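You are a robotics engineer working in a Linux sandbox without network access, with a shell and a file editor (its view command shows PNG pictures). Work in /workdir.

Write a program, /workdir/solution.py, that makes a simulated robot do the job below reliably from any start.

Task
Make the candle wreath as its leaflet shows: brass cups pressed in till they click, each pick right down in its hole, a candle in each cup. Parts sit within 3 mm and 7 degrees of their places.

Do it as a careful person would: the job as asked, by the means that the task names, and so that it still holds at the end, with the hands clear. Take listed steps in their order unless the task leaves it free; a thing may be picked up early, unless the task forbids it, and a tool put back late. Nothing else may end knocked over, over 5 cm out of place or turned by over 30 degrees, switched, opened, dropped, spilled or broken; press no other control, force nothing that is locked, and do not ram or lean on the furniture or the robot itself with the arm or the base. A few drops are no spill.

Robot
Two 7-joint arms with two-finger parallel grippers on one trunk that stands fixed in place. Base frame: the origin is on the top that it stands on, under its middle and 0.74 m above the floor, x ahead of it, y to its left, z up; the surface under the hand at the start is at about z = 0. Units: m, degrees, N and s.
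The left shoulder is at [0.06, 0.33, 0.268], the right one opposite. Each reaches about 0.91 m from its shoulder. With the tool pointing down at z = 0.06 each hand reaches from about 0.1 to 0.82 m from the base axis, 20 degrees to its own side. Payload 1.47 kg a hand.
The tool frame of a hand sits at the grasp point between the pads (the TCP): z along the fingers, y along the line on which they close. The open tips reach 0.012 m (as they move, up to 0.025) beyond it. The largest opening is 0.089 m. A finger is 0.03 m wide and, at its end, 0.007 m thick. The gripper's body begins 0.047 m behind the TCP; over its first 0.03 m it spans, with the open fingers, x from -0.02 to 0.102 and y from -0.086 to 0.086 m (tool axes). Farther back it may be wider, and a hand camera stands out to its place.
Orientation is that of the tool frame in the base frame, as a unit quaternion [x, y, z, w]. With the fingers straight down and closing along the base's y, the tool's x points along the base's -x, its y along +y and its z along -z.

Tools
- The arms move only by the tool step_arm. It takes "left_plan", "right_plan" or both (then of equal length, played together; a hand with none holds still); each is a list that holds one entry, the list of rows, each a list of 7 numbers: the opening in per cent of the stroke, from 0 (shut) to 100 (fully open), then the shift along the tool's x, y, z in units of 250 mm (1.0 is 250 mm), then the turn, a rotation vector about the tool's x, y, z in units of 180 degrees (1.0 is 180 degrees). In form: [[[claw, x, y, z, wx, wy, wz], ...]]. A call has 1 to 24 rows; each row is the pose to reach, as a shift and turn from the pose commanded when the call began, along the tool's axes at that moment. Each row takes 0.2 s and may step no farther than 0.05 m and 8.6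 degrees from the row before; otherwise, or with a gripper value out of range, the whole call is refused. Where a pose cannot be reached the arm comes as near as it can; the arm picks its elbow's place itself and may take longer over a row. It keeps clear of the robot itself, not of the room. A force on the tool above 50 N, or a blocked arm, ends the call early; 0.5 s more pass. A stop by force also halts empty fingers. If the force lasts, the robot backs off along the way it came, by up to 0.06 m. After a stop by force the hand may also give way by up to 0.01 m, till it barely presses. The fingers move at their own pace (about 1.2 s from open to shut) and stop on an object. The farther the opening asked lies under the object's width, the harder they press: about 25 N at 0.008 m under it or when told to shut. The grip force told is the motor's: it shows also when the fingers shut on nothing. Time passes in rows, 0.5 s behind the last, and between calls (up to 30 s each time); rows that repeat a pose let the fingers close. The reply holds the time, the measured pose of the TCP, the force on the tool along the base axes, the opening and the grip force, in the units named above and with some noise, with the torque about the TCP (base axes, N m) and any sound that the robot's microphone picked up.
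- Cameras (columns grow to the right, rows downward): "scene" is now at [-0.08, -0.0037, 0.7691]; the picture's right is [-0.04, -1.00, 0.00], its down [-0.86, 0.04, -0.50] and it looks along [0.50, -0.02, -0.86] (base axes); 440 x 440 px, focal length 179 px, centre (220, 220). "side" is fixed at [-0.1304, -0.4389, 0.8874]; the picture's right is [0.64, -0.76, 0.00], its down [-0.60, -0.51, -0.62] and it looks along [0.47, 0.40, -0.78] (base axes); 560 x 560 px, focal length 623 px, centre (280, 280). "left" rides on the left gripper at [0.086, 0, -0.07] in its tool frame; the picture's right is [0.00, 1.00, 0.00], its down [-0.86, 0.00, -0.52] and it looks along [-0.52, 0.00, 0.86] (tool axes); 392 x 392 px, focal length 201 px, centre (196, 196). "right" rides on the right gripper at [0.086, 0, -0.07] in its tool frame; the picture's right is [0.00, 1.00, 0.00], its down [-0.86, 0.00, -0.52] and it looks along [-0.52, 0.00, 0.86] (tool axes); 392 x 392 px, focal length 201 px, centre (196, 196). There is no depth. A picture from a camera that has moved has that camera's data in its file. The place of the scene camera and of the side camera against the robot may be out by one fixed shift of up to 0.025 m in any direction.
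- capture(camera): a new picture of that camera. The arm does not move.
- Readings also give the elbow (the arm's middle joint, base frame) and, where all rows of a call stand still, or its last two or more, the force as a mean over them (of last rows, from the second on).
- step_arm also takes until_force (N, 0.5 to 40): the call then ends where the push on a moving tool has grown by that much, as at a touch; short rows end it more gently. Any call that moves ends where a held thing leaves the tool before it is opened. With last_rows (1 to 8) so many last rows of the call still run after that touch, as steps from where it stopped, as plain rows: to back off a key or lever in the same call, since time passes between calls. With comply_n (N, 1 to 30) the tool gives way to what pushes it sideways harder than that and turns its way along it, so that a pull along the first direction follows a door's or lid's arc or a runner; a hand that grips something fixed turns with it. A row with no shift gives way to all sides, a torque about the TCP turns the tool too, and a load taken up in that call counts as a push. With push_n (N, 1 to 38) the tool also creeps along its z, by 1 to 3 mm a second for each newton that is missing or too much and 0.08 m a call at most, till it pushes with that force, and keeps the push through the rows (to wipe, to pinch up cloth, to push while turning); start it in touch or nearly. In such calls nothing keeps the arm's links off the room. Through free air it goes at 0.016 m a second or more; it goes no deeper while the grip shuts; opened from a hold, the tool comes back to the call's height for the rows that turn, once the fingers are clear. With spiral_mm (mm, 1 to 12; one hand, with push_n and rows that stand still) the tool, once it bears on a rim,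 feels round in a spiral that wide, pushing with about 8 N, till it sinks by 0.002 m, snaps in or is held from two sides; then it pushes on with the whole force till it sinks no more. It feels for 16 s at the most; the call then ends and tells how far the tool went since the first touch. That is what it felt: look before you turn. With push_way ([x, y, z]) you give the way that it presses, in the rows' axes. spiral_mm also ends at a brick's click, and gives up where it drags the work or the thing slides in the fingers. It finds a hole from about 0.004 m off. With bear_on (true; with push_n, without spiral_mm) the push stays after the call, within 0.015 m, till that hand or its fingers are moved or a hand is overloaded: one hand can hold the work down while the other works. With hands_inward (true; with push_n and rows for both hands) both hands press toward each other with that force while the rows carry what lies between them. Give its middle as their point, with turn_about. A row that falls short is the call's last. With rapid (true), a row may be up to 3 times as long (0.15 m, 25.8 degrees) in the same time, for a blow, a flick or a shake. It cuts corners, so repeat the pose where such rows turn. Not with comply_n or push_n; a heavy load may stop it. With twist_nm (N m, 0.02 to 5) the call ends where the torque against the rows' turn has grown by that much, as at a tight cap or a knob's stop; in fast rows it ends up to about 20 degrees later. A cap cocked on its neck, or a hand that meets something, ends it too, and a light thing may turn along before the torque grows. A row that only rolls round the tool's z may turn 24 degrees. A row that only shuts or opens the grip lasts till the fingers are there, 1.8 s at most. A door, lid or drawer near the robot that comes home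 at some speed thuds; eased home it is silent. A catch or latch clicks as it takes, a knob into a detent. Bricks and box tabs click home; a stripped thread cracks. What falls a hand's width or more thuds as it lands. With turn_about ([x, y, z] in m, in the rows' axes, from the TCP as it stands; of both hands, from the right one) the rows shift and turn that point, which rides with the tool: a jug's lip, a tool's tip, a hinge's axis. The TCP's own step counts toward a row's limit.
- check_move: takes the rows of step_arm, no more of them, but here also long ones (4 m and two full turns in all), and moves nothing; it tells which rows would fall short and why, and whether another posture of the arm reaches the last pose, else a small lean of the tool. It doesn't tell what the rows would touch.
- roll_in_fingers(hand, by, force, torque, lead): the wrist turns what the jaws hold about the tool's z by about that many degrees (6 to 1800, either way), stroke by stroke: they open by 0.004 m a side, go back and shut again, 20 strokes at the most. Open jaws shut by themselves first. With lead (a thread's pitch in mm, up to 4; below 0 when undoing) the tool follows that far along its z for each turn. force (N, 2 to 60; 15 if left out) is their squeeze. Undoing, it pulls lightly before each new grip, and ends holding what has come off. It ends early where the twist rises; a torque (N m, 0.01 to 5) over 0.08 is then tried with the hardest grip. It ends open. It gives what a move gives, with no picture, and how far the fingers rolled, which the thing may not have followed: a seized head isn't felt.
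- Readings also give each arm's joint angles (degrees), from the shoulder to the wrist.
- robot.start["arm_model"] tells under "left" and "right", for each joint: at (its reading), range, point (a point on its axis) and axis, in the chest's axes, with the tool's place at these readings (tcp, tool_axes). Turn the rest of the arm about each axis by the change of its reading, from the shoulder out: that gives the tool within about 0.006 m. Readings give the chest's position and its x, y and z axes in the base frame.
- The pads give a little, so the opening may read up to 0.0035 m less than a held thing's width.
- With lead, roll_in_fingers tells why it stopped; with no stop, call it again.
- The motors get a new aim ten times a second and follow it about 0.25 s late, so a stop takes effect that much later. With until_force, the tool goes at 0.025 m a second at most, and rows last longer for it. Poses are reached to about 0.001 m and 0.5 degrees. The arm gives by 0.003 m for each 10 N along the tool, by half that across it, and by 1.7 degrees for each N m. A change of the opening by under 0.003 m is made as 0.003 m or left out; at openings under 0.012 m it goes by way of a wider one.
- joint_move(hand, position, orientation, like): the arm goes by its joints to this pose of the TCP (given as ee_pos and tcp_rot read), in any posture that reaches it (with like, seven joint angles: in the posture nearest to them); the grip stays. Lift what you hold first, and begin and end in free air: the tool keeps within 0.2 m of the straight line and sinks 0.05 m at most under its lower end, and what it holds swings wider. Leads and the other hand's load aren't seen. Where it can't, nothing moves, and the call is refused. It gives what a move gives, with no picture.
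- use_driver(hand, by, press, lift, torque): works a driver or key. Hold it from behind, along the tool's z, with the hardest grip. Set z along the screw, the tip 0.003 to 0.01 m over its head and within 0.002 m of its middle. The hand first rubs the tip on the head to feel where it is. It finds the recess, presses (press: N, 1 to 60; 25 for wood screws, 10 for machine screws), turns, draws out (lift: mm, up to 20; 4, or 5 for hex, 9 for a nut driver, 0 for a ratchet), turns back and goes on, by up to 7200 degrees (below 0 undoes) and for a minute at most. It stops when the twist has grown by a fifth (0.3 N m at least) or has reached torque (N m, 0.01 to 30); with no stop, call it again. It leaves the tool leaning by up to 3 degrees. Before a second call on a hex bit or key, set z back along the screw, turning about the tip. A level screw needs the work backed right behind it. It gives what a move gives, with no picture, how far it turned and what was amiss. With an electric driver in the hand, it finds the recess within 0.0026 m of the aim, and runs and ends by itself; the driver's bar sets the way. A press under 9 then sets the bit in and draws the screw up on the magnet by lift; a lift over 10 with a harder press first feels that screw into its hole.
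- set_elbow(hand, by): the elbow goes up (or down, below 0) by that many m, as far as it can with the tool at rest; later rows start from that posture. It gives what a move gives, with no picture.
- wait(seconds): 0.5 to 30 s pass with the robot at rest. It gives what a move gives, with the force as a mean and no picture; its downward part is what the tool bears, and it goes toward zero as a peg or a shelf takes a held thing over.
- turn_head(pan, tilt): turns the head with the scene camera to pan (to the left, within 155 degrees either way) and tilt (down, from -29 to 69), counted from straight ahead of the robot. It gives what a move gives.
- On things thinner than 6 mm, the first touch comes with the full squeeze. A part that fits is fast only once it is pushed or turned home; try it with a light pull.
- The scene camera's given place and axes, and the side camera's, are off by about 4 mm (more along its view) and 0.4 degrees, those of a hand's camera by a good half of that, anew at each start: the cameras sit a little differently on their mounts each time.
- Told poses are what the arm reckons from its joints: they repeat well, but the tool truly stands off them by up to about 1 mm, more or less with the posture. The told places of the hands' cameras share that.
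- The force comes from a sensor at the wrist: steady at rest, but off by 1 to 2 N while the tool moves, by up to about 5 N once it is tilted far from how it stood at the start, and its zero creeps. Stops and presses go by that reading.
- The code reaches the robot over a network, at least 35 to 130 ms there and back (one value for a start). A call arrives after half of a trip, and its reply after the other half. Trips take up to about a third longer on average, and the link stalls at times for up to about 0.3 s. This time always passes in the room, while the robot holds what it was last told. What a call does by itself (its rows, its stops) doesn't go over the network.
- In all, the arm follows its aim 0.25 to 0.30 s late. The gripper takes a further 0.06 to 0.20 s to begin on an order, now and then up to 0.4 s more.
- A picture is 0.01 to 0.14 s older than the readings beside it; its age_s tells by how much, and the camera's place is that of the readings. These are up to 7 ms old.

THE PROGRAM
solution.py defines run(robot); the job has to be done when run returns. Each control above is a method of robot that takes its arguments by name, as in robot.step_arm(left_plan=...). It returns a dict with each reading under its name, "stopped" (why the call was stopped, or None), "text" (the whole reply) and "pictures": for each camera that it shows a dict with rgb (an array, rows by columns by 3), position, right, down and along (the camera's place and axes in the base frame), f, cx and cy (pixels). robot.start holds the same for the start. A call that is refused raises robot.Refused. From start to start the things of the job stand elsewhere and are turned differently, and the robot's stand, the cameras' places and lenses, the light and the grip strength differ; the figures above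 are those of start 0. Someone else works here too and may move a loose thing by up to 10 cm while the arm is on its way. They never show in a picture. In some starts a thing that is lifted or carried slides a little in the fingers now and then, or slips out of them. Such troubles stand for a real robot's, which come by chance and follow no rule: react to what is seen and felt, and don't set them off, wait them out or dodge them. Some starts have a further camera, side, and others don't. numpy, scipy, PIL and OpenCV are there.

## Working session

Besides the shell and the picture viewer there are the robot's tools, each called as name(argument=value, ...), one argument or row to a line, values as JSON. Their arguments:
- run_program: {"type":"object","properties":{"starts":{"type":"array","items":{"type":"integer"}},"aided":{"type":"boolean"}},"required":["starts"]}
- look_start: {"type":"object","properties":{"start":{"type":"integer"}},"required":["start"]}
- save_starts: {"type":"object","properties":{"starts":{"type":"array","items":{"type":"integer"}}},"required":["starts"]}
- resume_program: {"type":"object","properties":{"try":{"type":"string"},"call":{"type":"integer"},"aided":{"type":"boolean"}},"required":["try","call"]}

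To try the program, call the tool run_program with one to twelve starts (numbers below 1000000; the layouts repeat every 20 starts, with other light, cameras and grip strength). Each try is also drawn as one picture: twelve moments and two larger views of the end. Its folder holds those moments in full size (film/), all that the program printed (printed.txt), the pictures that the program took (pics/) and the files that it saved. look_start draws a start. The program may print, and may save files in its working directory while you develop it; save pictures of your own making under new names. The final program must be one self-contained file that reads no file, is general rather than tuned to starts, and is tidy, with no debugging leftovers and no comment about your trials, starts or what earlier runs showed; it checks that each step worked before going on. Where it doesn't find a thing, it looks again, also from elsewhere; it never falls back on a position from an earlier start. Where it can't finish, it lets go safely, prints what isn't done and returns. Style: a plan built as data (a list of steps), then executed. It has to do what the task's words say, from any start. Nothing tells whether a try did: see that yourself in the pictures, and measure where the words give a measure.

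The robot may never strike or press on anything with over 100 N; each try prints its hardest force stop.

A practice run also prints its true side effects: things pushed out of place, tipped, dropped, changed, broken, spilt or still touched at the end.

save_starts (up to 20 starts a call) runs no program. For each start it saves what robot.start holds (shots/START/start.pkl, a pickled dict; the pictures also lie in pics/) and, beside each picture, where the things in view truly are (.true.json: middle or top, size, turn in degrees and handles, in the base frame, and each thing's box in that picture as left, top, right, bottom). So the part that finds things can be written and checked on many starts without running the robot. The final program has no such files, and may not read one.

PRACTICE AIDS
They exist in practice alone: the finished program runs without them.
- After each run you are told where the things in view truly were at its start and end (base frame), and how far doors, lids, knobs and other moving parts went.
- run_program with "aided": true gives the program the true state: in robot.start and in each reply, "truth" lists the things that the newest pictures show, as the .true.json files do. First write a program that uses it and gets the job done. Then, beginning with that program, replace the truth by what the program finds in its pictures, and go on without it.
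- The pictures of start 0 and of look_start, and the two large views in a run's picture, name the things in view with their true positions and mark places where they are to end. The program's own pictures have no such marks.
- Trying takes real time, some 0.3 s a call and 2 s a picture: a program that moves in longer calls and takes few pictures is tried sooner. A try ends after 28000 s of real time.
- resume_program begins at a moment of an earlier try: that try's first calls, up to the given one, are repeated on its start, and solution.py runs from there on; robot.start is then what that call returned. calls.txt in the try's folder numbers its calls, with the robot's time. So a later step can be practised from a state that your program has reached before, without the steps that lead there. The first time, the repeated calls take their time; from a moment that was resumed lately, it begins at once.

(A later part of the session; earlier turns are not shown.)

run_program(
  starts=[21,23,25,28,30,33,35,38],
  aided=true,
)

```text
start 21: the program ran to its end; ended at 1508 s after 770 calls; force stops 0; side effects: none; picture: runs/015_start21/film.png
truly, at the start (base frame, m): red candle middle [0.485, -0.245, 0.055], turned -90.0 degrees; boxwood pick middle [0.275, -0.245, 0.045], turned -90.0 degrees; sunflower pick middle [0.45, -0.132, 0.021], turned 129.0 degrees; eucalyptus pick middle [0.345, -0.245, 0.045], turned -90.0 degrees; red candle middle [0.485, -0.175, 0.055], turned -90.0 degrees; boxwood pick middle [0.275, -0.175, 0.045], turned -90.0 degrees; check pompom pick middle [0.415, -0.245, 0.045], turned -90.0 degrees; eucalyptus pick middle [0.345, -0.175, 0.045], turned -90.0 degrees; red candle middle [0.485, 0.315, 0.055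], turned -90.0 degrees; boxwood pick middle [0.275, 0.315, 0.045], turned -90.0 degrees; sunflower pick middle [0.415, 0.245, 0.039], turned -90.0 degrees; eucalyptus pick middle [0.345, 0.315, 0.045], turned -90.0 degrees; red candle middle [0.485, 0.245, 0.055], turned -90.0 degrees; boxwood pick middle [0.275, 0.245, 0.045], turned -90.0 degrees; check pompom pick middle [0.415, 0.315, 0.045], turned -90.0 degrees; eucalyptus pick middle [0.345, 0.245, 0.045], turned -90.0 degrees
truly, at the end (base frame, m): red candle middle [0.459, -0.041, 0.085], turned -80.0 degrees; boxwood pick middle [0.338, -0.067, 0.049], turned -119.0 degrees; sunflower pick middle [0.268, 0.034, 0.043], turned -93.0 degrees; eucalyptus pick middle [0.277, -0.009, 0.049], turned -128.0 degrees; red candle middle [0.302, -0.043, 0.085], turned -90.0 degrees; boxwood pick middle [0.276, 0.077, 0.049], turned -60.0 degrees; check pompom pick middle [0.38, -0.075, 0.049], turned -90.0 degrees; eucalyptus pick middle [0.334, 0.138, 0.049], turned -82.0 degrees; red candle middle [0.3, 0.113, 0.085], turned -90.0 degrees; boxwood pick middle [0.42, 0.139, 0.049], turned -96.0 degrees; sunflower pick middle [0.49, 0.038, 0.043], turned 147.0 degrees; eucalyptus pick middle [0.481, 0.08, 0.049], turned -151.0 degrees; red candle middle [0.457, 0.115, 0.085], turned -90.0 degrees; boxwood pick middle [0.482, -0.005, 0.049], turned 103.0 degrees; check pompom pick middle [0.377, 0.146, 0.049], turned -90.0 degrees; eucalyptus pick middle [0.423, -0.066, 0.049], turned -113.0 degrees

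start 23: the program ran to its end; ended at 1378 s after 746 calls; force stops 0; side effects: none; picture: runs/015_start23/film.png
truly, at the start (base frame, m): red candle middle [0.435, -0.345, 0.055], turned -90.0 degrees; boxwood pick middle [0.225, -0.345, 0.045], turned -90.0 degrees; sunflower pick middle [0.365, -0.275, 0.039], turned -90.0 degrees; eucalyptus pick middle [0.295, -0.345, 0.045], turned -90.0 degrees; red candle middle [0.435, -0.275, 0.055], turned -90.0 degrees; boxwood pick middle [0.225, -0.275, 0.045], turned -90.0 degrees; check pompom pick middle [0.365, -0.345, 0.045], turned -90.0 degrees; eucalyptus pick middle [0.295, -0.275, 0.045], turned -90.0 degrees; red candle middle [0.435, 0.215, 0.055], turned -90.0 degrees; boxwood pick middle [0.225, 0.215, 0.045], turned -90.0 degrees; sunflower pick middle [0.365, 0.145, 0.039], turned -90.0 degrees; eucalyptus pick middle [0.295, 0.215, 0.045], turned -90.0 degrees; red candle middle [0.435, 0.145, 0.055], turned -90.0 degrees; boxwood pick middle [0.225, 0.145, 0.045], turned -90.0 degrees; check pompom pick middle [0.365, 0.215, 0.045], turned -90.0 degrees; eucalyptus pick middle [0.295, 0.145, 0.045], turned -90.0 degrees
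truly, at the end (base frame, m): red candle middle [0.33, -0.554, 0.046], turned -86.0 degrees; boxwood pick middle [0.287, -0.166, 0.049], turned -90.0 degrees; sunflower pick middle [0.44, -0.063, 0.043], turned -7.0 degrees; eucalyptus pick middle [0.372, -0.165, 0.049], turned -60.0 degrees; red candle middle [0.408, -0.142, 0.085], turned -88.0 degrees; boxwood pick middle [0.432, -0.105, 0.049], turned 30.0 degrees; check pompom pick middle [0.329, -0.175, 0.049], turned -90.0 degrees; eucalyptus pick middle [0.227, -0.107, 0.049], turned -120.0 degrees; red candle middle [0.251, 0.015, 0.085], turned -90.0 degrees; boxwood pick middle [0.226, -0.022, 0.049], turned -135.0 degrees; sunflower pick middle [0.218, -0.064, 0.043], turned -133.0 degrees; eucalyptus pick middle [0.286, 0.038, 0.049], turned -53.0 degrees; red candle middle [0.407, 0.015, 0.085], turned -92.0 degrees; boxwood pick middle [0.371, 0.039, 0.049], turned -45.0 degrees; check pompom pick middle [0.328, 0.047, 0.049], turned -17.0 degrees; eucalyptus pick middle [0.431, -0.021, 0.049], turned -120.0 degrees

start 25: the program ran to its end; ended at 1499 s after 792 calls; force stops 0; side effects: none; picture: runs/015_start25/film.png
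truly, at the start (base frame, m): red candle middle [0.435, -0.395, 0.055], turned -90.0 degrees; boxwood pick middle [0.225, -0.395, 0.045], turned -90.0 degrees; sunflower pick middle [0.365, -0.325, 0.039], turned -90.0 degrees; eucalyptus pick middle [0.295, -0.395, 0.045], turned -90.0 degrees; red candle middle [0.435, -0.325, 0.055], turned -90.0 degrees; boxwood pick middle [0.225, -0.325, 0.045], turned -90.0 degrees; check pompom pick middle [0.365, -0.395, 0.045], turned -90.0 degrees; eucalyptus pick middle [0.295, -0.325, 0.045], turned -90.0 degrees; red candle middle [0.435, 0.165, 0.055], turned -90.0 degrees; boxwood pick middle [0.225, 0.165, 0.045], turned -90.0 degrees; sunflower pick middle [0.365, 0.095, 0.039], turned -90.0 degrees; eucalyptus pick middle [0.295, 0.165, 0.045], turned -90.0 degrees; red candle middle [0.435, 0.095, 0.055], turned -90.0 degrees; boxwood pick middle [0.225, 0.095, 0.045], turned -90.0 degrees; check pompom pick middle [0.365, 0.165, 0.045], turned -90.0 degrees; eucalyptus pick middle [0.295, 0.095, 0.045], turned -90.0 degrees
truly, at the end (base frame, m): red candle middle [0.41, -0.194, 0.085], turned -75.0 degrees; boxwood pick middle [0.289, -0.218, 0.049], turned -114.0 degrees; sunflower pick middle [0.442, -0.115, 0.043], turned -74.0 degrees; eucalyptus pick middle [0.373, -0.218, 0.049], turned 84.0 degrees; red candle middle [0.331, -0.605, 0.046], turned -99.0 degrees; boxwood pick middle [0.228, -0.074, 0.049], turned -60.0 degrees; check pompom pick middle [0.331, -0.226, 0.049], turned -90.0 degrees; eucalyptus pick middle [0.229, -0.159, 0.049], turned 169.0 degrees; red candle middle [0.252, -0.038, 0.085], turned -90.0 degrees; boxwood pick middle [0.373, -0.013, 0.049], turned -68.0 degrees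; sunflower pick middle [0.22, -0.116, 0.043], turned -172.0 degrees; eucalyptus pick middle [0.288, -0.013, 0.049], turned -61.0 degrees; red candle middle [0.409, -0.037, 0.085], turned -90.0 degrees; boxwood pick middle [0.434, -0.158, 0.049], turned -75.0 degrees; check pompom pick middle [0.33, -0.005, 0.049], turned -8.0 degrees; eucalyptus pick middle [0.433, -0.073, 0.049], turned -120.0 degrees

start 28: the program ran to its end; ended at 1340 s after 670 calls; force stops 0; side effects: none; picture: runs/015_start28/film.png
truly, at the start (base frame, m): red candle middle [0.435, -0.295, 0.055], turned -90.0 degrees; boxwood pick middle [0.225, -0.295, 0.045], turned -90.0 degrees; sunflower pick middle [0.408, -0.178, 0.021], turned 113.0 degrees; eucalyptus pick middle [0.295, -0.295, 0.045], turned -90.0 degrees; red candle middle [0.435, -0.225, 0.055], turned -90.0 degrees; boxwood pick middle [0.225, -0.225, 0.045], turned -90.0 degrees; check pompom pick middle [0.365, -0.295, 0.045], turned -90.0 degrees; eucalyptus pick middle [0.295, -0.225, 0.045], turned -90.0 degrees; red candle middle [0.435, 0.265, 0.055], turned -90.0 degrees; boxwood pick middle [0.225, 0.265, 0.045], turned -90.0 degrees; sunflower pick middle [0.365, 0.195, 0.039], turned -90.0 degrees; eucalyptus pick middle [0.295, 0.265, 0.045], turned -90.0 degrees; red candle middle [0.435, 0.195, 0.055], turned -90.0 degrees; boxwood pick middle [0.225, 0.195, 0.045], turned -90.0 degrees; check pompom pick middle [0.365, 0.265, 0.045], turned -90.0 degrees; eucalyptus pick middle [0.295, 0.195, 0.045], turned -90.0 degrees
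truly, at the end (base frame, m): red candle middle [0.25, -0.091, 0.085], turned -90.0 degrees; boxwood pick middle [0.431, -0.058, 0.049], turned -37.0 degrees; sunflower pick middle [0.218, -0.012, 0.043], turned -43.0 degrees; eucalyptus pick middle [0.226, -0.055, 0.049], turned -135.0 degrees; red candle middle [0.252, 0.067, 0.085], turned -90.0 degrees; boxwood pick middle [0.286, -0.116, 0.049], turned -106.0 degrees; check pompom pick middle [0.327, -0.124, 0.049], turned -90.0 degrees; eucalyptus pick middle [0.288, 0.09, 0.049], turned -83.0 degrees; red candle middle [0.407, -0.093, 0.085], turned -95.0 degrees; boxwood pick middle [0.227, 0.03, 0.049], turned -53.0 degrees; sunflower pick middle [0.44, -0.015, 0.043], turned 5.0 degrees; eucalyptus pick middle [0.432, 0.028, 0.049], turned -150.0 degrees; red candle middle [0.409, 0.064, 0.085], turned -90.0 degrees; boxwood pick middle [0.373, 0.088, 0.049], turned -101.0 degrees; check pompom pick middle [0.33, 0.098, 0.049], turned -90.0 degrees; eucalyptus pick middle [0.37, -0.116, 0.049], turned -97.0 degrees

start 30: the program ran to its end; ended at 1039 s after 549 calls; force stops 0; side effects: none; picture: runs/015_start30/film.png
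truly, at the start (base frame, m): red candle middle [0.435, -0.295, 0.055], turned -90.0 degrees; boxwood pick middle [0.225, -0.295, 0.045], turned -90.0 degrees; sunflower pick middle [0.365, -0.225, 0.039], turned -90.0 degrees; eucalyptus pick middle [0.295, -0.295, 0.045], turned -90.0 degrees; red candle middle [0.435, -0.225, 0.055], turned -90.0 degrees; boxwood pick middle [0.225, -0.225, 0.045], turned -90.0 degrees; check pompom pick middle [0.365, -0.295, 0.045], turned -90.0 degrees; eucalyptus pick middle [0.295, -0.225, 0.045], turned -90.0 degrees; red candle middle [0.435, 0.265, 0.055], turned -90.0 degrees; boxwood pick middle [0.225, 0.265, 0.045], turned -90.0 degrees; sunflower pick middle [0.365, 0.195, 0.039], turned -90.0 degrees; eucalyptus pick middle [0.295, 0.265, 0.045], turned -90.0 degrees; red candle middle [0.435, 0.195, 0.055], turned -90.0 degrees; boxwood pick middle [0.225, 0.195, 0.045], turned -90.0 degrees; check pompom pick middle [0.365, 0.265, 0.045], turned -90.0 degrees; eucalyptus pick middle [0.295, 0.195, 0.045], turned -90.0 degrees
truly, at the end (base frame, m): red candle middle [0.435, -0.295, 0.055], turned -90.0 degrees; boxwood pick middle [0.286, -0.116, 0.049], turned -105.0 degrees; sunflower pick middle [0.218, -0.013, 0.043], turned -8.0 degrees; eucalyptus pick middle [0.372, -0.116, 0.049], turned -90.0 degrees; red candle middle [0.251, -0.092, 0.085], turned -80.0 degrees; boxwood pick middle [0.227, 0.029, 0.049], turned -63.0 degrees; check pompom pick middle [0.329, -0.124, 0.049], turned 16.0 degrees; eucalyptus pick middle [0.227, -0.055, 0.049], turned -120.0 degrees; red candle middle [0.251, 0.065, 0.085], turned -89.0 degrees; boxwood pick middle [0.371, 0.089, 0.049], turned -90.0 degrees;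 sunflower pick middle [0.44, -0.014, 0.043], turned -7.0 degrees; eucalyptus pick middle [0.287, 0.089, 0.049], turned -135.0 degrees; red candle middle [0.408, 0.065, 0.085], turned -90.0 degrees; boxwood pick middle [0.432, -0.056, 0.049], turned 75.0 degrees; check pompom pick middle [0.329, 0.097, 0.049], turned -90.0 degrees; eucalyptus pick middle [0.432, 0.029, 0.049], turned -95.0 degrees

start 33: the program ran to its end; ended at 1323 s after 695 calls; force stops 0; side effects: none; picture: runs/015_start33/film.png
truly, at the start (base frame, m): red candle middle [0.485, -0.245, 0.055], turned -90.0 degrees; boxwood pick middle [0.275, -0.245, 0.045], turned -90.0 degrees; sunflower pick middle [0.415, -0.175, 0.039], turned -90.0 degrees; eucalyptus pick middle [0.345, -0.245, 0.045], turned -90.0 degrees; red candle middle [0.485, -0.175, 0.055], turned -90.0 degrees; boxwood pick middle [0.275, -0.175, 0.045], turned -90.0 degrees; check pompom pick middle [0.415, -0.245, 0.045], turned -90.0 degrees; eucalyptus pick middle [0.345, -0.175, 0.045], turned -90.0 degrees; red candle middle [0.485, 0.315, 0.055], turned -90.0 degrees; boxwood pick middle [0.275, 0.315, 0.045], turned -90.0 degrees; sunflower pick middle [0.415, 0.245, 0.039], turned -90.0 degrees; eucalyptus pick middle [0.345, 0.315, 0.045], turned -90.0 degrees; red candle middle [0.485, 0.245, 0.055], turned -90.0 degrees; boxwood pick middle [0.275, 0.245, 0.045], turned -90.0 degrees; check pompom pick middle [0.415, 0.315, 0.045], turned -90.0 degrees; eucalyptus pick middle [0.345, 0.245, 0.045], turned -90.0 degrees
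truly, at the end (base frame, m): red candle middle [0.457, -0.045, 0.085], turned -90.0 degrees; boxwood pick middle [0.336, -0.068, 0.049], turned -117.0 degrees; sunflower pick middle [0.49, 0.033, 0.043], turned -7.0 degrees; eucalyptus pick middle [0.276, -0.008, 0.049], turned -135.0 degrees; red candle middle [0.3, -0.044, 0.085], turned -90.0 degrees; boxwood pick middle [0.277, 0.077, 0.049], turned -75.0 degrees; check pompom pick middle [0.378, -0.077, 0.049], turned -90.0 degrees; eucalyptus pick middle [0.337, 0.137, 0.049], turned -82.0 degrees; red candle middle [0.3, 0.113, 0.085], turned -87.0 degrees; boxwood pick middle [0.482, -0.009, 0.049], turned -67.0 degrees; sunflower pick middle [0.268, 0.034, 0.043], turned 113.0 degrees; eucalyptus pick middle [0.421, -0.069, 0.049], turned 81.0 degrees; red candle middle [0.458, 0.112, 0.085], turned -90.0 degrees; boxwood pick middle [0.422, 0.136, 0.049], turned -98.0 degrees; check pompom pick middle [0.379, 0.144, 0.049], turned -9.0 degrees; eucalyptus pick middle [0.482, 0.075, 0.049], turned -68.0 degrees

start 35: the program ran to its end; ended at 1323 s after 670 calls; force stops 0; side effects: none; picture: runs/015_start35/film.png
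truly, at the start (base frame, m): red candle middle [0.485, -0.245, 0.055], turned -90.0 degrees; boxwood pick middle [0.275, -0.245, 0.045], turned -90.0 degrees; sunflower pick middle [0.415, -0.175, 0.039], turned -90.0 degrees; eucalyptus pick middle [0.345, -0.245, 0.045], turned -90.0 degrees; red candle middle [0.485, -0.175, 0.055], turned -90.0 degrees; boxwood pick middle [0.275, -0.175, 0.045], turned -90.0 degrees; check pompom pick middle [0.415, -0.245, 0.045], turned -90.0 degrees; eucalyptus pick middle [0.345, -0.175, 0.045], turned -90.0 degrees; red candle middle [0.485, 0.315, 0.055], turned -90.0 degrees; boxwood pick middle [0.275, 0.315, 0.045], turned -90.0 degrees; sunflower pick middle [0.415, 0.245, 0.039], turned -90.0 degrees; eucalyptus pick middle [0.345, 0.315, 0.045], turned -90.0 degrees; red candle middle [0.485, 0.245, 0.055], turned -90.0 degrees; boxwood pick middle [0.275, 0.245, 0.045], turned -90.0 degrees; check pompom pick middle [0.415, 0.315, 0.045], turned -90.0 degrees; eucalyptus pick middle [0.345, 0.245, 0.045], turned -90.0 degrees
truly, at the end (base frame, m): red candle middle [0.459, -0.041, 0.085], turned -90.0 degrees; boxwood pick middle [0.483, -0.005, 0.049], turned 125.0 degrees; sunflower pick middle [0.269, 0.035, 0.043], turned -137.0 degrees; eucalyptus pick middle [0.423, -0.065, 0.049], turned -45.0 degrees; red candle middle [0.302, -0.043, 0.085], turned -90.0 degrees; boxwood pick middle [0.338, -0.066, 0.049], turned -97.0 degrees; check pompom pick middle [0.381, -0.074, 0.049], turned -120.0 degrees; eucalyptus pick middle [0.277, -0.008, 0.049], turned -119.0 degrees; red candle middle [0.3, 0.113, 0.086], turned -90.0 degrees; boxwood pick middle [0.277, 0.077, 0.049], turned -50.0 degrees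; sunflower pick middle [0.491, 0.037, 0.043], turned 8.0 degrees; eucalyptus pick middle [0.336, 0.138, 0.049], turned -44.0 degrees; red candle middle [0.457, 0.116, 0.085], turned -89.0 degrees; boxwood pick middle [0.421, 0.139, 0.049], turned -97.0 degrees; check pompom pick middle [0.378, 0.147, 0.049], turned -89.0 degrees; eucalyptus pick middle [0.482, 0.08, 0.049], turned -119.0 degrees

start 38: the program ran to its end; ended at 1015 s after 527 calls; force stops 0; side effects: none; picture: runs/015_start38/film.png
truly, at the start (base frame, m): red candle middle [0.485, -0.195, 0.055], turned -90.0 degrees; boxwood pick middle [0.275, -0.195, 0.045], turned -90.0 degrees; sunflower pick middle [0.415, -0.125, 0.039], turned -90.0 degrees; eucalyptus pick middle [0.345, -0.195, 0.045], turned -90.0 degrees; red candle middle [0.485, -0.125, 0.055], turned -90.0 degrees; boxwood pick middle [0.275, -0.125, 0.045], turned -90.0 degrees; check pompom pick middle [0.415, -0.195, 0.045], turned -90.0 degrees; eucalyptus pick middle [0.345, -0.125, 0.045], turned -90.0 degrees; red candle middle [0.485, 0.365, 0.055], turned -90.0 degrees; boxwood pick middle [0.275, 0.365, 0.045], turned -90.0 degrees; sunflower pick middle [0.415, 0.295, 0.039], turned -90.0 degrees; eucalyptus pick middle [0.345, 0.365, 0.045], turned -90.0 degrees; red candle middle [0.485, 0.295, 0.055], turned -90.0 degrees; boxwood pick middle [0.268, 0.231, 0.024], turned 84.0 degrees; check pompom pick middle [0.415, 0.365, 0.045], turned -90.0 degrees; eucalyptus pick middle [0.345, 0.295, 0.045], turned -90.0 degrees
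truly, at the end (base frame, m): red candle middle [0.457, 0.007, 0.085], turned -90.0 degrees; boxwood pick middle [0.335, -0.015, 0.049], turned -129.0 degrees; sunflower pick middle [0.268, 0.088, 0.043], turned -168.0 degrees; eucalyptus pick middle [0.276, 0.045, 0.049], turned -89.0 degrees; red candle middle [0.299, 0.01, 0.085], turned -90.0 degrees; boxwood pick middle [0.278, 0.131, 0.049], turned -45.0 degrees; check pompom pick middle [0.377, -0.024, 0.049], turned -90.0 degrees; eucalyptus pick middle [0.42, -0.016, 0.049], turned -111.0 degrees; red candle middle [0.302, 0.166, 0.085], turned -90.0 degrees; boxwood pick middle [0.422, 0.188, 0.049], turned -97.0 degrees; sunflower pick middle [0.49, 0.085, 0.043], turned -8.0 degrees; eucalyptus pick middle [0.338, 0.19, 0.049], turned -127.0 degrees; red candle middle [0.458, 0.164, 0.085], turned -90.0 degrees; boxwood pick middle [0.481, 0.043, 0.049], turned -98.0 degrees; check pompom pick middle [0.38, 0.198, 0.049], turned -133.0 degrees; eucalyptus pick middle [0.482, 0.128, 0.049], turned -69.0 degrees
```

```bash
cd /workdir; for s in 21 23 25 28 30 33 35 38; do echo "=== $s"; grep -E 'PUSH|DROP|PRINT|EXCEPTION|seat None|blocked|end' runs/015_start$s/log.txt | cut -c1-220 | head -40; done
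```

```text
=== 21
[177 360] PUSH way 90 far 30
[187 381] DROP brass cup f 0.73 (42.9 -486.3 72.5)
[189 384] PRINT Setback: dropped on purpose.
[297 592] seat None None
[321 636] DROP boxwood pick f 1.00 (39.2 105.1 147.9)
[323 639] PRINT Setback: dropped on purpose.
[429 845] PUSH way 225 far 27
[437 858] DROP eucalyptus pick f 0.53 (43.6 131.1 161.7)
[439 861] PRINT Setback: dropped on purpose.
[563 1101] DROP sunflower pick f 0.40 (78.8 135.4 154.3)
[565 1104] PRINT Setback: dropped on purpose.
[731 1425] DROP candle f 0.09 (104.8 -262.9 150.3)
[733 1428] PRINT Setback: dropped on purpose.
[770 1508] end 20
=== 23
[162 303] PRINT Setback: the brass cup left the fingers.
[207 392] PUSH way 90 far 31
[244 462] DROP boxwood pick f 0.76 (-55.6 -129.4 149.4)
[246 464] PRINT Setback: dropped on purpose.
[378 710] PUSH way 180 far 28
[386 725] DROP sunflower pick f 0.51 (86.0 107.8 159.4)
[388 728] PRINT Setback: dropped on purpose.
[511 971] DROP candle f 0.60 (93.5 133.0 165.3)
[513 973] PRINT Setback: dropped on purpose.
[563 1062] DROP candle f 0.69 (55.6 -417.5 177.7)
[565 1065] PRINT Setback: dropped on purpose.
[746 1378] PRINT Not done: the candle at hole 10.
[746 1378] end 19
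=== 25
[66 123] PUSH way 270 far 26
[171 330] DROP brass cup f 0.13 (94.5 -434.9 157.5)
[173 332] PRINT Setback: dropped on purpose.
[211 404] DROP boxwood pick f 0.69 (-8.2 132.2 158.7)
[213 407] PRINT Setback: dropped on purpose.
[271 525] PUSH way 270 far 21
[312 601] DROP boxwood pick f 0.76 (91.6 79.2 143.3)
[314 604] PRINT Setback: dropped on purpose.
[585 1138] DROP candle f 0.00 (103.6 -210.0 177.8)
[587 1141] PRINT Setback: dropped on purpose.
[761 1444] DROP candle f 0.08 (96.3 -458.3 120.0)
[763 1446] PRINT Setback: dropped on purpose.
[792 1498] PRINT Not done: the candle at hole 10.
[792 1498] end 19
=== 28
[76 145] DROP sunflower pick f 0.84 (36.1 -448.6 160.7)
[78 147] PRINT Setback: dropped on purpose.
[137 276] PUSH way 270 far 20
[253 504] PUSH way 135 far 30
[261 518] DROP eucalyptus pick f 0.67 (60.7 102.6 165.3)
[263 521] PRINT Setback: dropped on purpose.
[387 762] DROP sunflower pick f 0.16 (56.3 180.0 152.4)
[389 765] PRINT Setback: dropped on purpose.
[431 853] PRINT Setback: the fingers met something on their way to the sunflower pick.
[552 1098] DROP candle f 0.90 (-54.2 92.4 175.2)
[554 1100] PRINT Setback: dropped on purpose.
[670 1340] end 20
=== 30
[51 91] PUSH way 135 far 27
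[73 133] DROP brass cup f 0.64 (-28.8 178.3 133.3)
[75 135] PRINT Setback: dropped on purpose.
[86 150] PRINT Setback: there is no way to take the brass cup.
[93 165] PRINT Setback: there is no way to take the brass cup.
[100 180] PRINT Setback: there is no way to take the brass cup.
[140 263] PRINT Setback: there is no way to take the brass cup.
[147 275] PRINT Setback: there is no way to take the brass cup.
[154 290] PRINT Setback: there is no way to take the brass cup.
[159 300] PRINT Setback: there is no way to take the brass cup.
[166 314] PRINT Setback: there is no way to take the brass cup.
[171 324] PRINT Setback: there is no way to take the brass cup.
[185 353] PRINT Setback: the fingers didn't close on the brass cup.
[195 369] PRINT Setback: there is no way to take the brass cup.
[210 399] DROP boxwood pick f 0.29 (-62.5 181.3 157.9)
[212 401] PRINT Setback: dropped on purpose.
[268 509] DROP boxwood pick f 1.00 (-103.0 44.0 147.7)
[270 512] PRINT Setback: dropped on purpose.
[431 820] DROP pompom pick f 0.95 (3.4 -118.8 148.3)
[433 824] PRINT Setback: dropped on purpose.
[504 960] DROP candle f 0.44 (40.9 168.4 161.8)
[506 962] PRINT Setback: dropped on purpose.
[549 1039] PRINT Not done: the brass cup at hole 14.
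[549 1039] PRINT Not done: the candle at hole 14.
[549 1039] end 18
=== 33
[69 116] PRINT Setback: the brass cup left the fingers.
[105 188] PUSH way 135 far 18
[114 203] DROP brass cup f 0.34 (-39.1 306.6 131.9)
[116 205] PRINT Setback: dropped on purpose.
[171 308] DROP brass cup f 0.88 (88.4 -117.0 136.3)
[173 311] PRINT Setback: dropped on purpose.
[221 395] DROP boxwood pick f 0.45 (-81.0 177.9 148.3)
[223 398] PRINT Setback: dropped on purpose.
[328 599] DROP eucalyptus pick f 0.54 (-25.8 186.0 147.5)
[330 602] PRINT Setback: dropped on purpose.
[401 739] DROP eucalyptus pick f 0.45 (123.4 272.8 159.0)
[403 742] PRINT Setback: dropped on purpose.
[481 894] PUSH way 270 far 30
[489 909] DROP sunflower pick f 0.95 (-103.1 9.7 148.4)
[491 912] PRINT Setback: dropped on purpose.
[627 1180] DROP candle f 0.20 (78.6 222.6 157.6)
[629 1182] PRINT Setback: dropped on purpose.
[695 1323] end 20
=== 35
[65 115] DROP brass cup f 0.35 (70.6 264.3 129.9)
[67 118] PRINT Setback: dropped on purpose.
[101 188] PUSH way 270 far 27
[231 448] DROP boxwood pick f 0.03 (-96.0 -274.4 149.6)
[233 451] PRINT Setback: dropped on purpose.
[372 728] DROP sunflower pick f 0.69 (100.7 -70.4 155.7)
[374 731] PRINT Setback: dropped on purpose.
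[437 854] DROP sunflower pick f 0.01 (2.6 -487.3 145.9)
[439 856] PRINT Setback: dropped on purpose.
[519 1020] PUSH way 90 far 25
[528 1036] DROP pompom pick f 0.85 (9.5 -138.8 147.4)
[530 1038] PRINT Setback: dropped on purpose.
[588 1150] DROP candle f 0.12 (103.5 193.7 151.3)
[590 1153] PRINT Setback: dropped on purpose.
[670 1323] end 20
=== 38
[100 180] DROP brass cup f 0.79 (-41.3 137.8 130.6)
[102 183] PRINT Setback: dropped on purpose.
[135 245] PUSH way 135 far 21
[264 491] DROP eucalyptus pick f 0.66 (-70.0 -95.0 148.9)
[266 493] PRINT Setback: dropped on purpose.
[343 634] DROP sunflower pick f 0.75 (103.7 -54.3 155.7)
[345 636] PRINT Setback: dropped on purpose.
[428 808] PUSH way 225 far 20
[527 1015] end 20
```

```bash
cd /workdir; cat src/a_head.py src/b_geo.py src/c_kit.py
```

```text
"""Make the candle wreath: cups, then picks, then candles, in the leaflet's order.

The ring is found in the first pictures, and both hand cameras are calibrated on its marks. Parts
are found by laying their shapes over colour maps of the hand cameras' pictures. Each step of PLAN
takes one part to one hole, and is checked by the jaws, by touch and by a picture.
"""
import itertools
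from collections import Counter, namedtuple

import cv2
import numpy as np
from scipy.optimize import least_squares
from scipy.spatial.transform import Rotation

# ---------------------------------------------------------------------------------- geometry

UP = np.array([0.0, 0.0, 1.0])
DOWN = np.diag([-1.0, 1.0, -1.0])  # tool axes with the fingers straight down


def turn(axis, degrees):
    return Rotation.from_euler(axis, degrees, degrees=True).as_matrix()


def twist(vector):
    return cv2.Rodrigues(np.asarray(vector, float))[0]


def norm(vectors):
    return np.sqrt(np.einsum("...i,...i", vectors, vectors))


def angle_between(a, b):
    return np.degrees(np.arccos(np.clip(a @ b, -1, 1)))


def aimed(azimuth, elevation):
    """Axes whose z points to this azimuth and elevation."""
    return turn("z", azimuth) @ turn("y", 90 - elevation)


class Pose:
    """A frame with origin p and axes R."""

    def __init__(self, p, R=np.eye(3)):
        self.p, self.R = np.array(p, float), R

    @property
    def z(self):
        return self.R[:, 2]

    @property
    def yaw(self):
        return np.degrees(np.arctan2(self.R[1, 0], self.R[0, 0]))

    def out(self, points):
        return np.asarray(points) @ self.R.T + self.p

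    def into(self, points):
        return (points - self.p) @ self.R

    def shifted(self, by):
        return Pose(self.p + by, self.R)

    def inverse(self):
        return Pose(-self.p @ self.R, self.R.T)

    def __matmul__(self, other):
        return Pose(self.out(other.p), self.R @ other.R)


class Box:
    """A box between two corners of a frame. Its colour is None where it isn't known."""

    def __init__(self, frame, low, high, colour=None):
        self.pose = frame @ Pose(np.add(low, high) / 2)
        self.half, self.colour = np.abs(np.subtract(high, low)) / 2, colour

    def distance(self, points):
        gap = np.abs(self.pose.into(points)) - self.half
        return norm(np.maximum(gap, 0)) + np.minimum(gap.max(-1), 0)

    def entry(self, eye, rays):
        """How far each ray runs to the box; infinite where it misses."""
        way = np.tensordot(self.pose.R.T, rays.T, 1) + 1e-12
        start = self.pose.into(eye)
        near = np.max([-s / w - h / abs(w) for s, h, w in zip(start, self.half, way)], 0).T
        far = np.min([-s / w + h / abs(w) for s, h, w in zip(start, self.half, way)], 0).T
        return np.where((near < far) & (near > 0), near, np.inf)


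class Piece:
    """A convex solid of revolution of one colour; its profile lists (height, radius)."""

    def __init__(self, colour, profile):
        self.colour, self.profile = colour, np.array(profile)
        self.height = self.profile[:, 0].mean()
        around = np.linspace(0, 2 * np.pi, 28, endpoint=False)
        self.points = np.array([(r * np.cos(a), r * np.sin(a), h) for h, r in profile for a in around])
        outline = np.array([(profile[0][0], 0), *profile, (profile[-1][0], 0)])
        sides = np.diff(outline, axis=0)
        self.normals = sides[:, ::-1] * (-1, 1) / norm(sides)[:, None]
        self.offsets = (self.normals * outline[:-1]).sum(1)

    def distance(self, points):
        section = np.stack([points[..., 2], norm(points[..., :2])], -1)
        return (section @ self.normals.T - self.offsets).max(-1)


class Part:
    """A thing of some kind. Its origin is where it seats; its z points up when it is seated."""

    def __init__(self, kind, pose, state="loose"):
        self.kind, self.pose = kind, pose
        self.state = state  # loose, unsure (which way it points), racked, held, fallen or placed

    @property
    def centre(self):
        return self.pose.out(UP * self.kind.pieces[0].height)

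    @property
    def points(self):
        return self.pose.out(np.concatenate([piece.points[::2] for piece in self.kind.pieces]))

    def distance(self, points):
        local = self.pose.into(points)
        return np.min([piece.distance(local) for piece in self.kind.pieces], 0)

    def entry(self, eye, rays, margin=0.001):
        """How far each ray runs to the part, grown by a margin; infinite where it misses."""
        radius = norm(self.points - self.centre).max() + margin
        along = rays @ (self.centre - eye)
        near = norm(eye + rays * along[..., None] - self.centre) < radius
        depths = along[near][:, None] + np.arange(-radius, radius, 0.002)
        inside = self.distance(eye + rays[near][:, None] * depths[..., None]) < margin
        result = np.full(along.shape, np.inf)
        result[near] = np.where(inside, depths, np.inf).min(-1)
        return result


# ---------------------------------------------------------------------------------- the kit

class Kind:
    """A kind of part. Its first piece is its main one, and its first grip is the one to seat it
    with. It sinks by `sink` into its socket. It can be laid down at the elevations in `rests`, the
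    handiest first, and may also be found at those in `perches`."""

    def __init__(self, name, pieces, grips=(), sink=0, rests=(), perches=()):
        self.name, self.pieces, self.colour = name, pieces, pieces[0].colour
        self.grips, self.sink, self.rests, self.perches = grips, sink, rests, perches


# The height on the part's axis, its width there, and how far past that point the fingertips may go.
Grip = namedtuple("Grip", "height width depths")
FIRM = 0.004  # the least depth of a grip that a part is seated with

STEM = [Piece("wood", [(0, 0.008), (0.009, 0.008)]),
        Piece("wood", [(-0.017, 0.002), (-0.012, 0.0035), (0.014, 0.0035)])]
BALL_HEIGHT = 0.031
BALL = [(BALL_HEIGHT + 0.0185 * np.sin(a), 0.0185 * np.cos(a)) for a in np.radians(range(-80, 81, 20))]
BY_COLLAR = Grip(0.003, 0.016, (0.006, 0.004, 0.001))


def ball_pick(name, colour):
    by_ball = Grip(BALL_HEIGHT, 0.037, (0.009, 0.007, 0.005, 0.002, -0.001, -0.004))
    return Kind(name, [Piece(colour, BALL), *STEM], [by_ball, BY_COLLAR], 0.017, (20,))


BOXWOOD = ball_pick("boxwood pick", "green")
EUCALYPTUS = ball_pick("eucalyptus pick", "teal")
POMPOM = ball_pick("pompom pick", "grey")
BALL_PICKS = (BOXWOOD, EUCALYPTUS, POMPOM)
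SUNFLOWER = Kind("sunflower pick",
                 [Piece("gold", [(0.030, 0.0185), (0.033, 0.0185)]),
                  Piece("dark", [(0.033, 0.008), (0.038, 0.005)]),
                  Piece("green", [(0.028, 0.0105), (0.030, 0.012)]),
                  Piece("green", [(0.014, 0.004), (0.028, 0.009)]), *STEM],
                 [Grip(0.031, 0.039, (0.008, 0.006, 0.004, 0.001, -0.003, -0.006)), BY_COLLAR],
                 0.017, (20,), (90, 55, -20, -90))
CUP = Kind("brass cup",
           [Piece("gold", [(0.002, 0.0144), (0.0242, 0.0144)]),
            Piece("gold", [(0.0005, 0.0192), (0.0025, 0.0192)]),
            Piece("gold", [(-0.0115, 0.003), (-0.008, 0.0052), (0.001, 0.0052)])],
           [Grip(0.016, 0.0294, (0.010, 0.008, 0.006, 0.004, 0.001, -0.002)), Grip(-0.007, 0.0104, (0.004,))],
           0.0115, (44, -12), (90, -90))
CANDLE = Kind("candle",
              [Piece("red", [(0, 0.0095), (0.004, 0.011), (0.081, 0.011), (0.089, 0.007), (0.092, 0.002)])],
              [Grip(height, 0.022, (0.012, 0.009, 0.006, 0.002, -0.001)) for height in (0.068, 0.045, 0.018)],
              0.018, (90, 0), (40,))

# The ring's sixteen holes, counted from the one farthest from the robot, and what goes in each.
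PATTERN = [SUNFLOWER, EUCALYPTUS, CUP, BOXWOOD, POMPOM, EUCALYPTUS, CUP, BOXWOOD] * 2
RING_TOP, RING_INNER, RING_OUTER, HOLE_CIRCLE, MARK_RADIUS = 0.032, 0.085, 0.1375, 0.111, 0.013
CUP_FLOOR = 0.007

# Where each kind seats in the rack on the ring's left; the right one is its mirror image.
RACK = [(kind, (x, y, z)) for kind, z, places in [
    (BOXWOOD, 0.028, [(-0.105, 0.21), (-0.105, 0.28)]),
    (EUCALYPTUS, 0.028, [(-0.035, 0.21), (-0.035, 0.28)]),
    (SUNFLOWER, 0.028, [(0.035, 0.21)]),
    (POMPOM, 0.028, [(0.035, 0.28)]),
    (CANDLE, 0.009, [(0.105, 0.21), (0.105, 0.28)]),
    (CUP, 0.028, [(-0.035, 0.35), (0.035, 0.35)])] for x, y in places]

KINDS = (CUP, BOXWOOD, EUCALYPTUS, SUNFLOWER, POMPOM, CANDLE)  # in the leaflet's order
Step = namedtuple("Step", "kind hole")
PLAN = [Step(kind, hole) for kind in KINDS
        for hole, marked in enumerate(PATTERN) if marked is (CUP if kind is CANDLE else kind)]


def mark_of(hole):
    """The hole with the disc printed round it, as a flat kind."""
    if PATTERN[hole] is CUP:
        discs = [("dark", 0.0056)]
    else:
        discs = [(PATTERN[hole].colour, MARK_RADIUS), ("white", 0.0055), ("dark", 0.004)]
    pieces = [Piece(colour, [(n * 1e-5, r), ((n + 1) * 1e-5, r)]) for n, (colour, r) in enumerate(discs)]
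    return Kind("mark", pieces)


MARKS = [mark_of(hole) for hole in range(16)]
HOLES = np.array([turn("z", 22.5 * hole) @ (HOLE_CIRCLE, 0, RING_TOP) for hole in range(16)])


class Scene:
    """The bench, the ring and the parts, as far as they are known."""

    def __init__(self, bench):
        """The bench's frame lies on the table under the middle of the board."""
        self.bench, self.ring, self.parts = bench, bench, []
        base, leaflet = Pose((0, 0, 0)), bench @ Pose((0.17, 0, 0), turn("y", 31))
        self.boxes = [
            Box(bench, (-0.42, -0.635, -0.1), (0.36, 0.65, 0), "table"),
            Box(bench, (-0.165, -0.4, 0), (0.165, 0.4, 0.008), "wood"),
            Box(bench, (-0.133, 0.181, 0), (0.133, 0.379, 0.028), "wood"),
            Box(bench, (-0.133, -0.379, 0), (0.133, -0.181, 0.028), "wood"),
            Box(leaflet, (-0.003, -0.213, 0), (0.2, 0.213, 0.335)),
            Box(bench, (-1, -1, -1), (1, -0.625, 2)),  # side wall
            Box(bench, (0.36, -1, -1), (1, 1, 2)),  # back wall
            Box(bench, (0.16, -1, 0.66), (1, 1, 2)),  # shelf
            Box(base, (-0.06, -0.06, 0), (0.11, 0.06, 0.17)),  # foot of the camera mast
            Box(base, (-0.04, -0.04, 0), (0.04, 0.04, 0.8)),
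            Box(base, (-0.01, 0.26, 0), (0.13, 0.40, 0.33)),  # shoulders
            Box(base, (-0.01, -0.40, 0), (0.13, -0.26, 0.33))]

    def seat(self, step):
        """The pose that this step's part has when it is home."""
        return Pose(self.ring.out(HOLES[step.hole]) + UP * CUP_FLOOR * (step.kind is CANDLE))

    def clearance(self, balls, without=()):
        """How far each ball (x, y, z, radius) is from the nearest thing, as far as that matters."""
        points, local = balls[..., :3], self.ring.into(balls[..., :3])
        radius = norm(local[..., :2])
        result = np.max([RING_INNER - radius, radius - RING_OUTER, local[..., 2] - RING_TOP], 0)
        middle = points.reshape(-1, 3).mean(0)
        reach = (norm(points - middle) + balls[..., 3]).max() + 0.03
        for box in self.boxes:
            if box.distance(middle) < reach:
                result = np.minimum(result, box.distance(points))
        for part in self.parts:
            if part.state != "held" and part not in without and part.distance(middle) < reach:
                near = norm(points - part.centre) < balls[..., 3] + 0.075
                result[near] = np.minimum(result[near], part.distance(points[near]))
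        return result - balls[..., 3]

    def cast(self, eye, rays, parts, marks=True):
        """The colour (its number, or -1 if unknown) and the depth that each ray sees, with these parts."""
        colour, depth = np.full(rays.shape[:-1], -1), np.full(rays.shape[:-1], np.inf)

        def paint(hit, name):
            colour[hit < depth] = COLOURS.index(name) if name else -1
            np.minimum(depth, hit, out=depth)

        for box in self.boxes:
            paint(box.entry(eye, rays), box.colour)
        for height in (0.01, 0.017, 0.024, RING_TOP):
            hit = (height - eye[2]) / np.minimum(rays[..., 2], -1e-6)
            spot = self.ring.into(eye + rays * hit[..., None])
            on = (norm(spot[..., :2]) > RING_INNER) & (norm(spot[..., :2]) < RING_OUTER)
            paint(np.where(on, hit, np.inf), "white" if height == RING_TOP else "shade")
        for centre, mark in zip(HOLES, MARKS) if marks else ():
            disc = mark.pieces[0]
            paint(np.where(norm(spot - centre) < disc.profile[0, 1], hit - 1e-5, np.inf), disc.colour)
        for part in parts:
            paint(part.entry(eye, rays), part.kind.colour)
        return colour, depth
```

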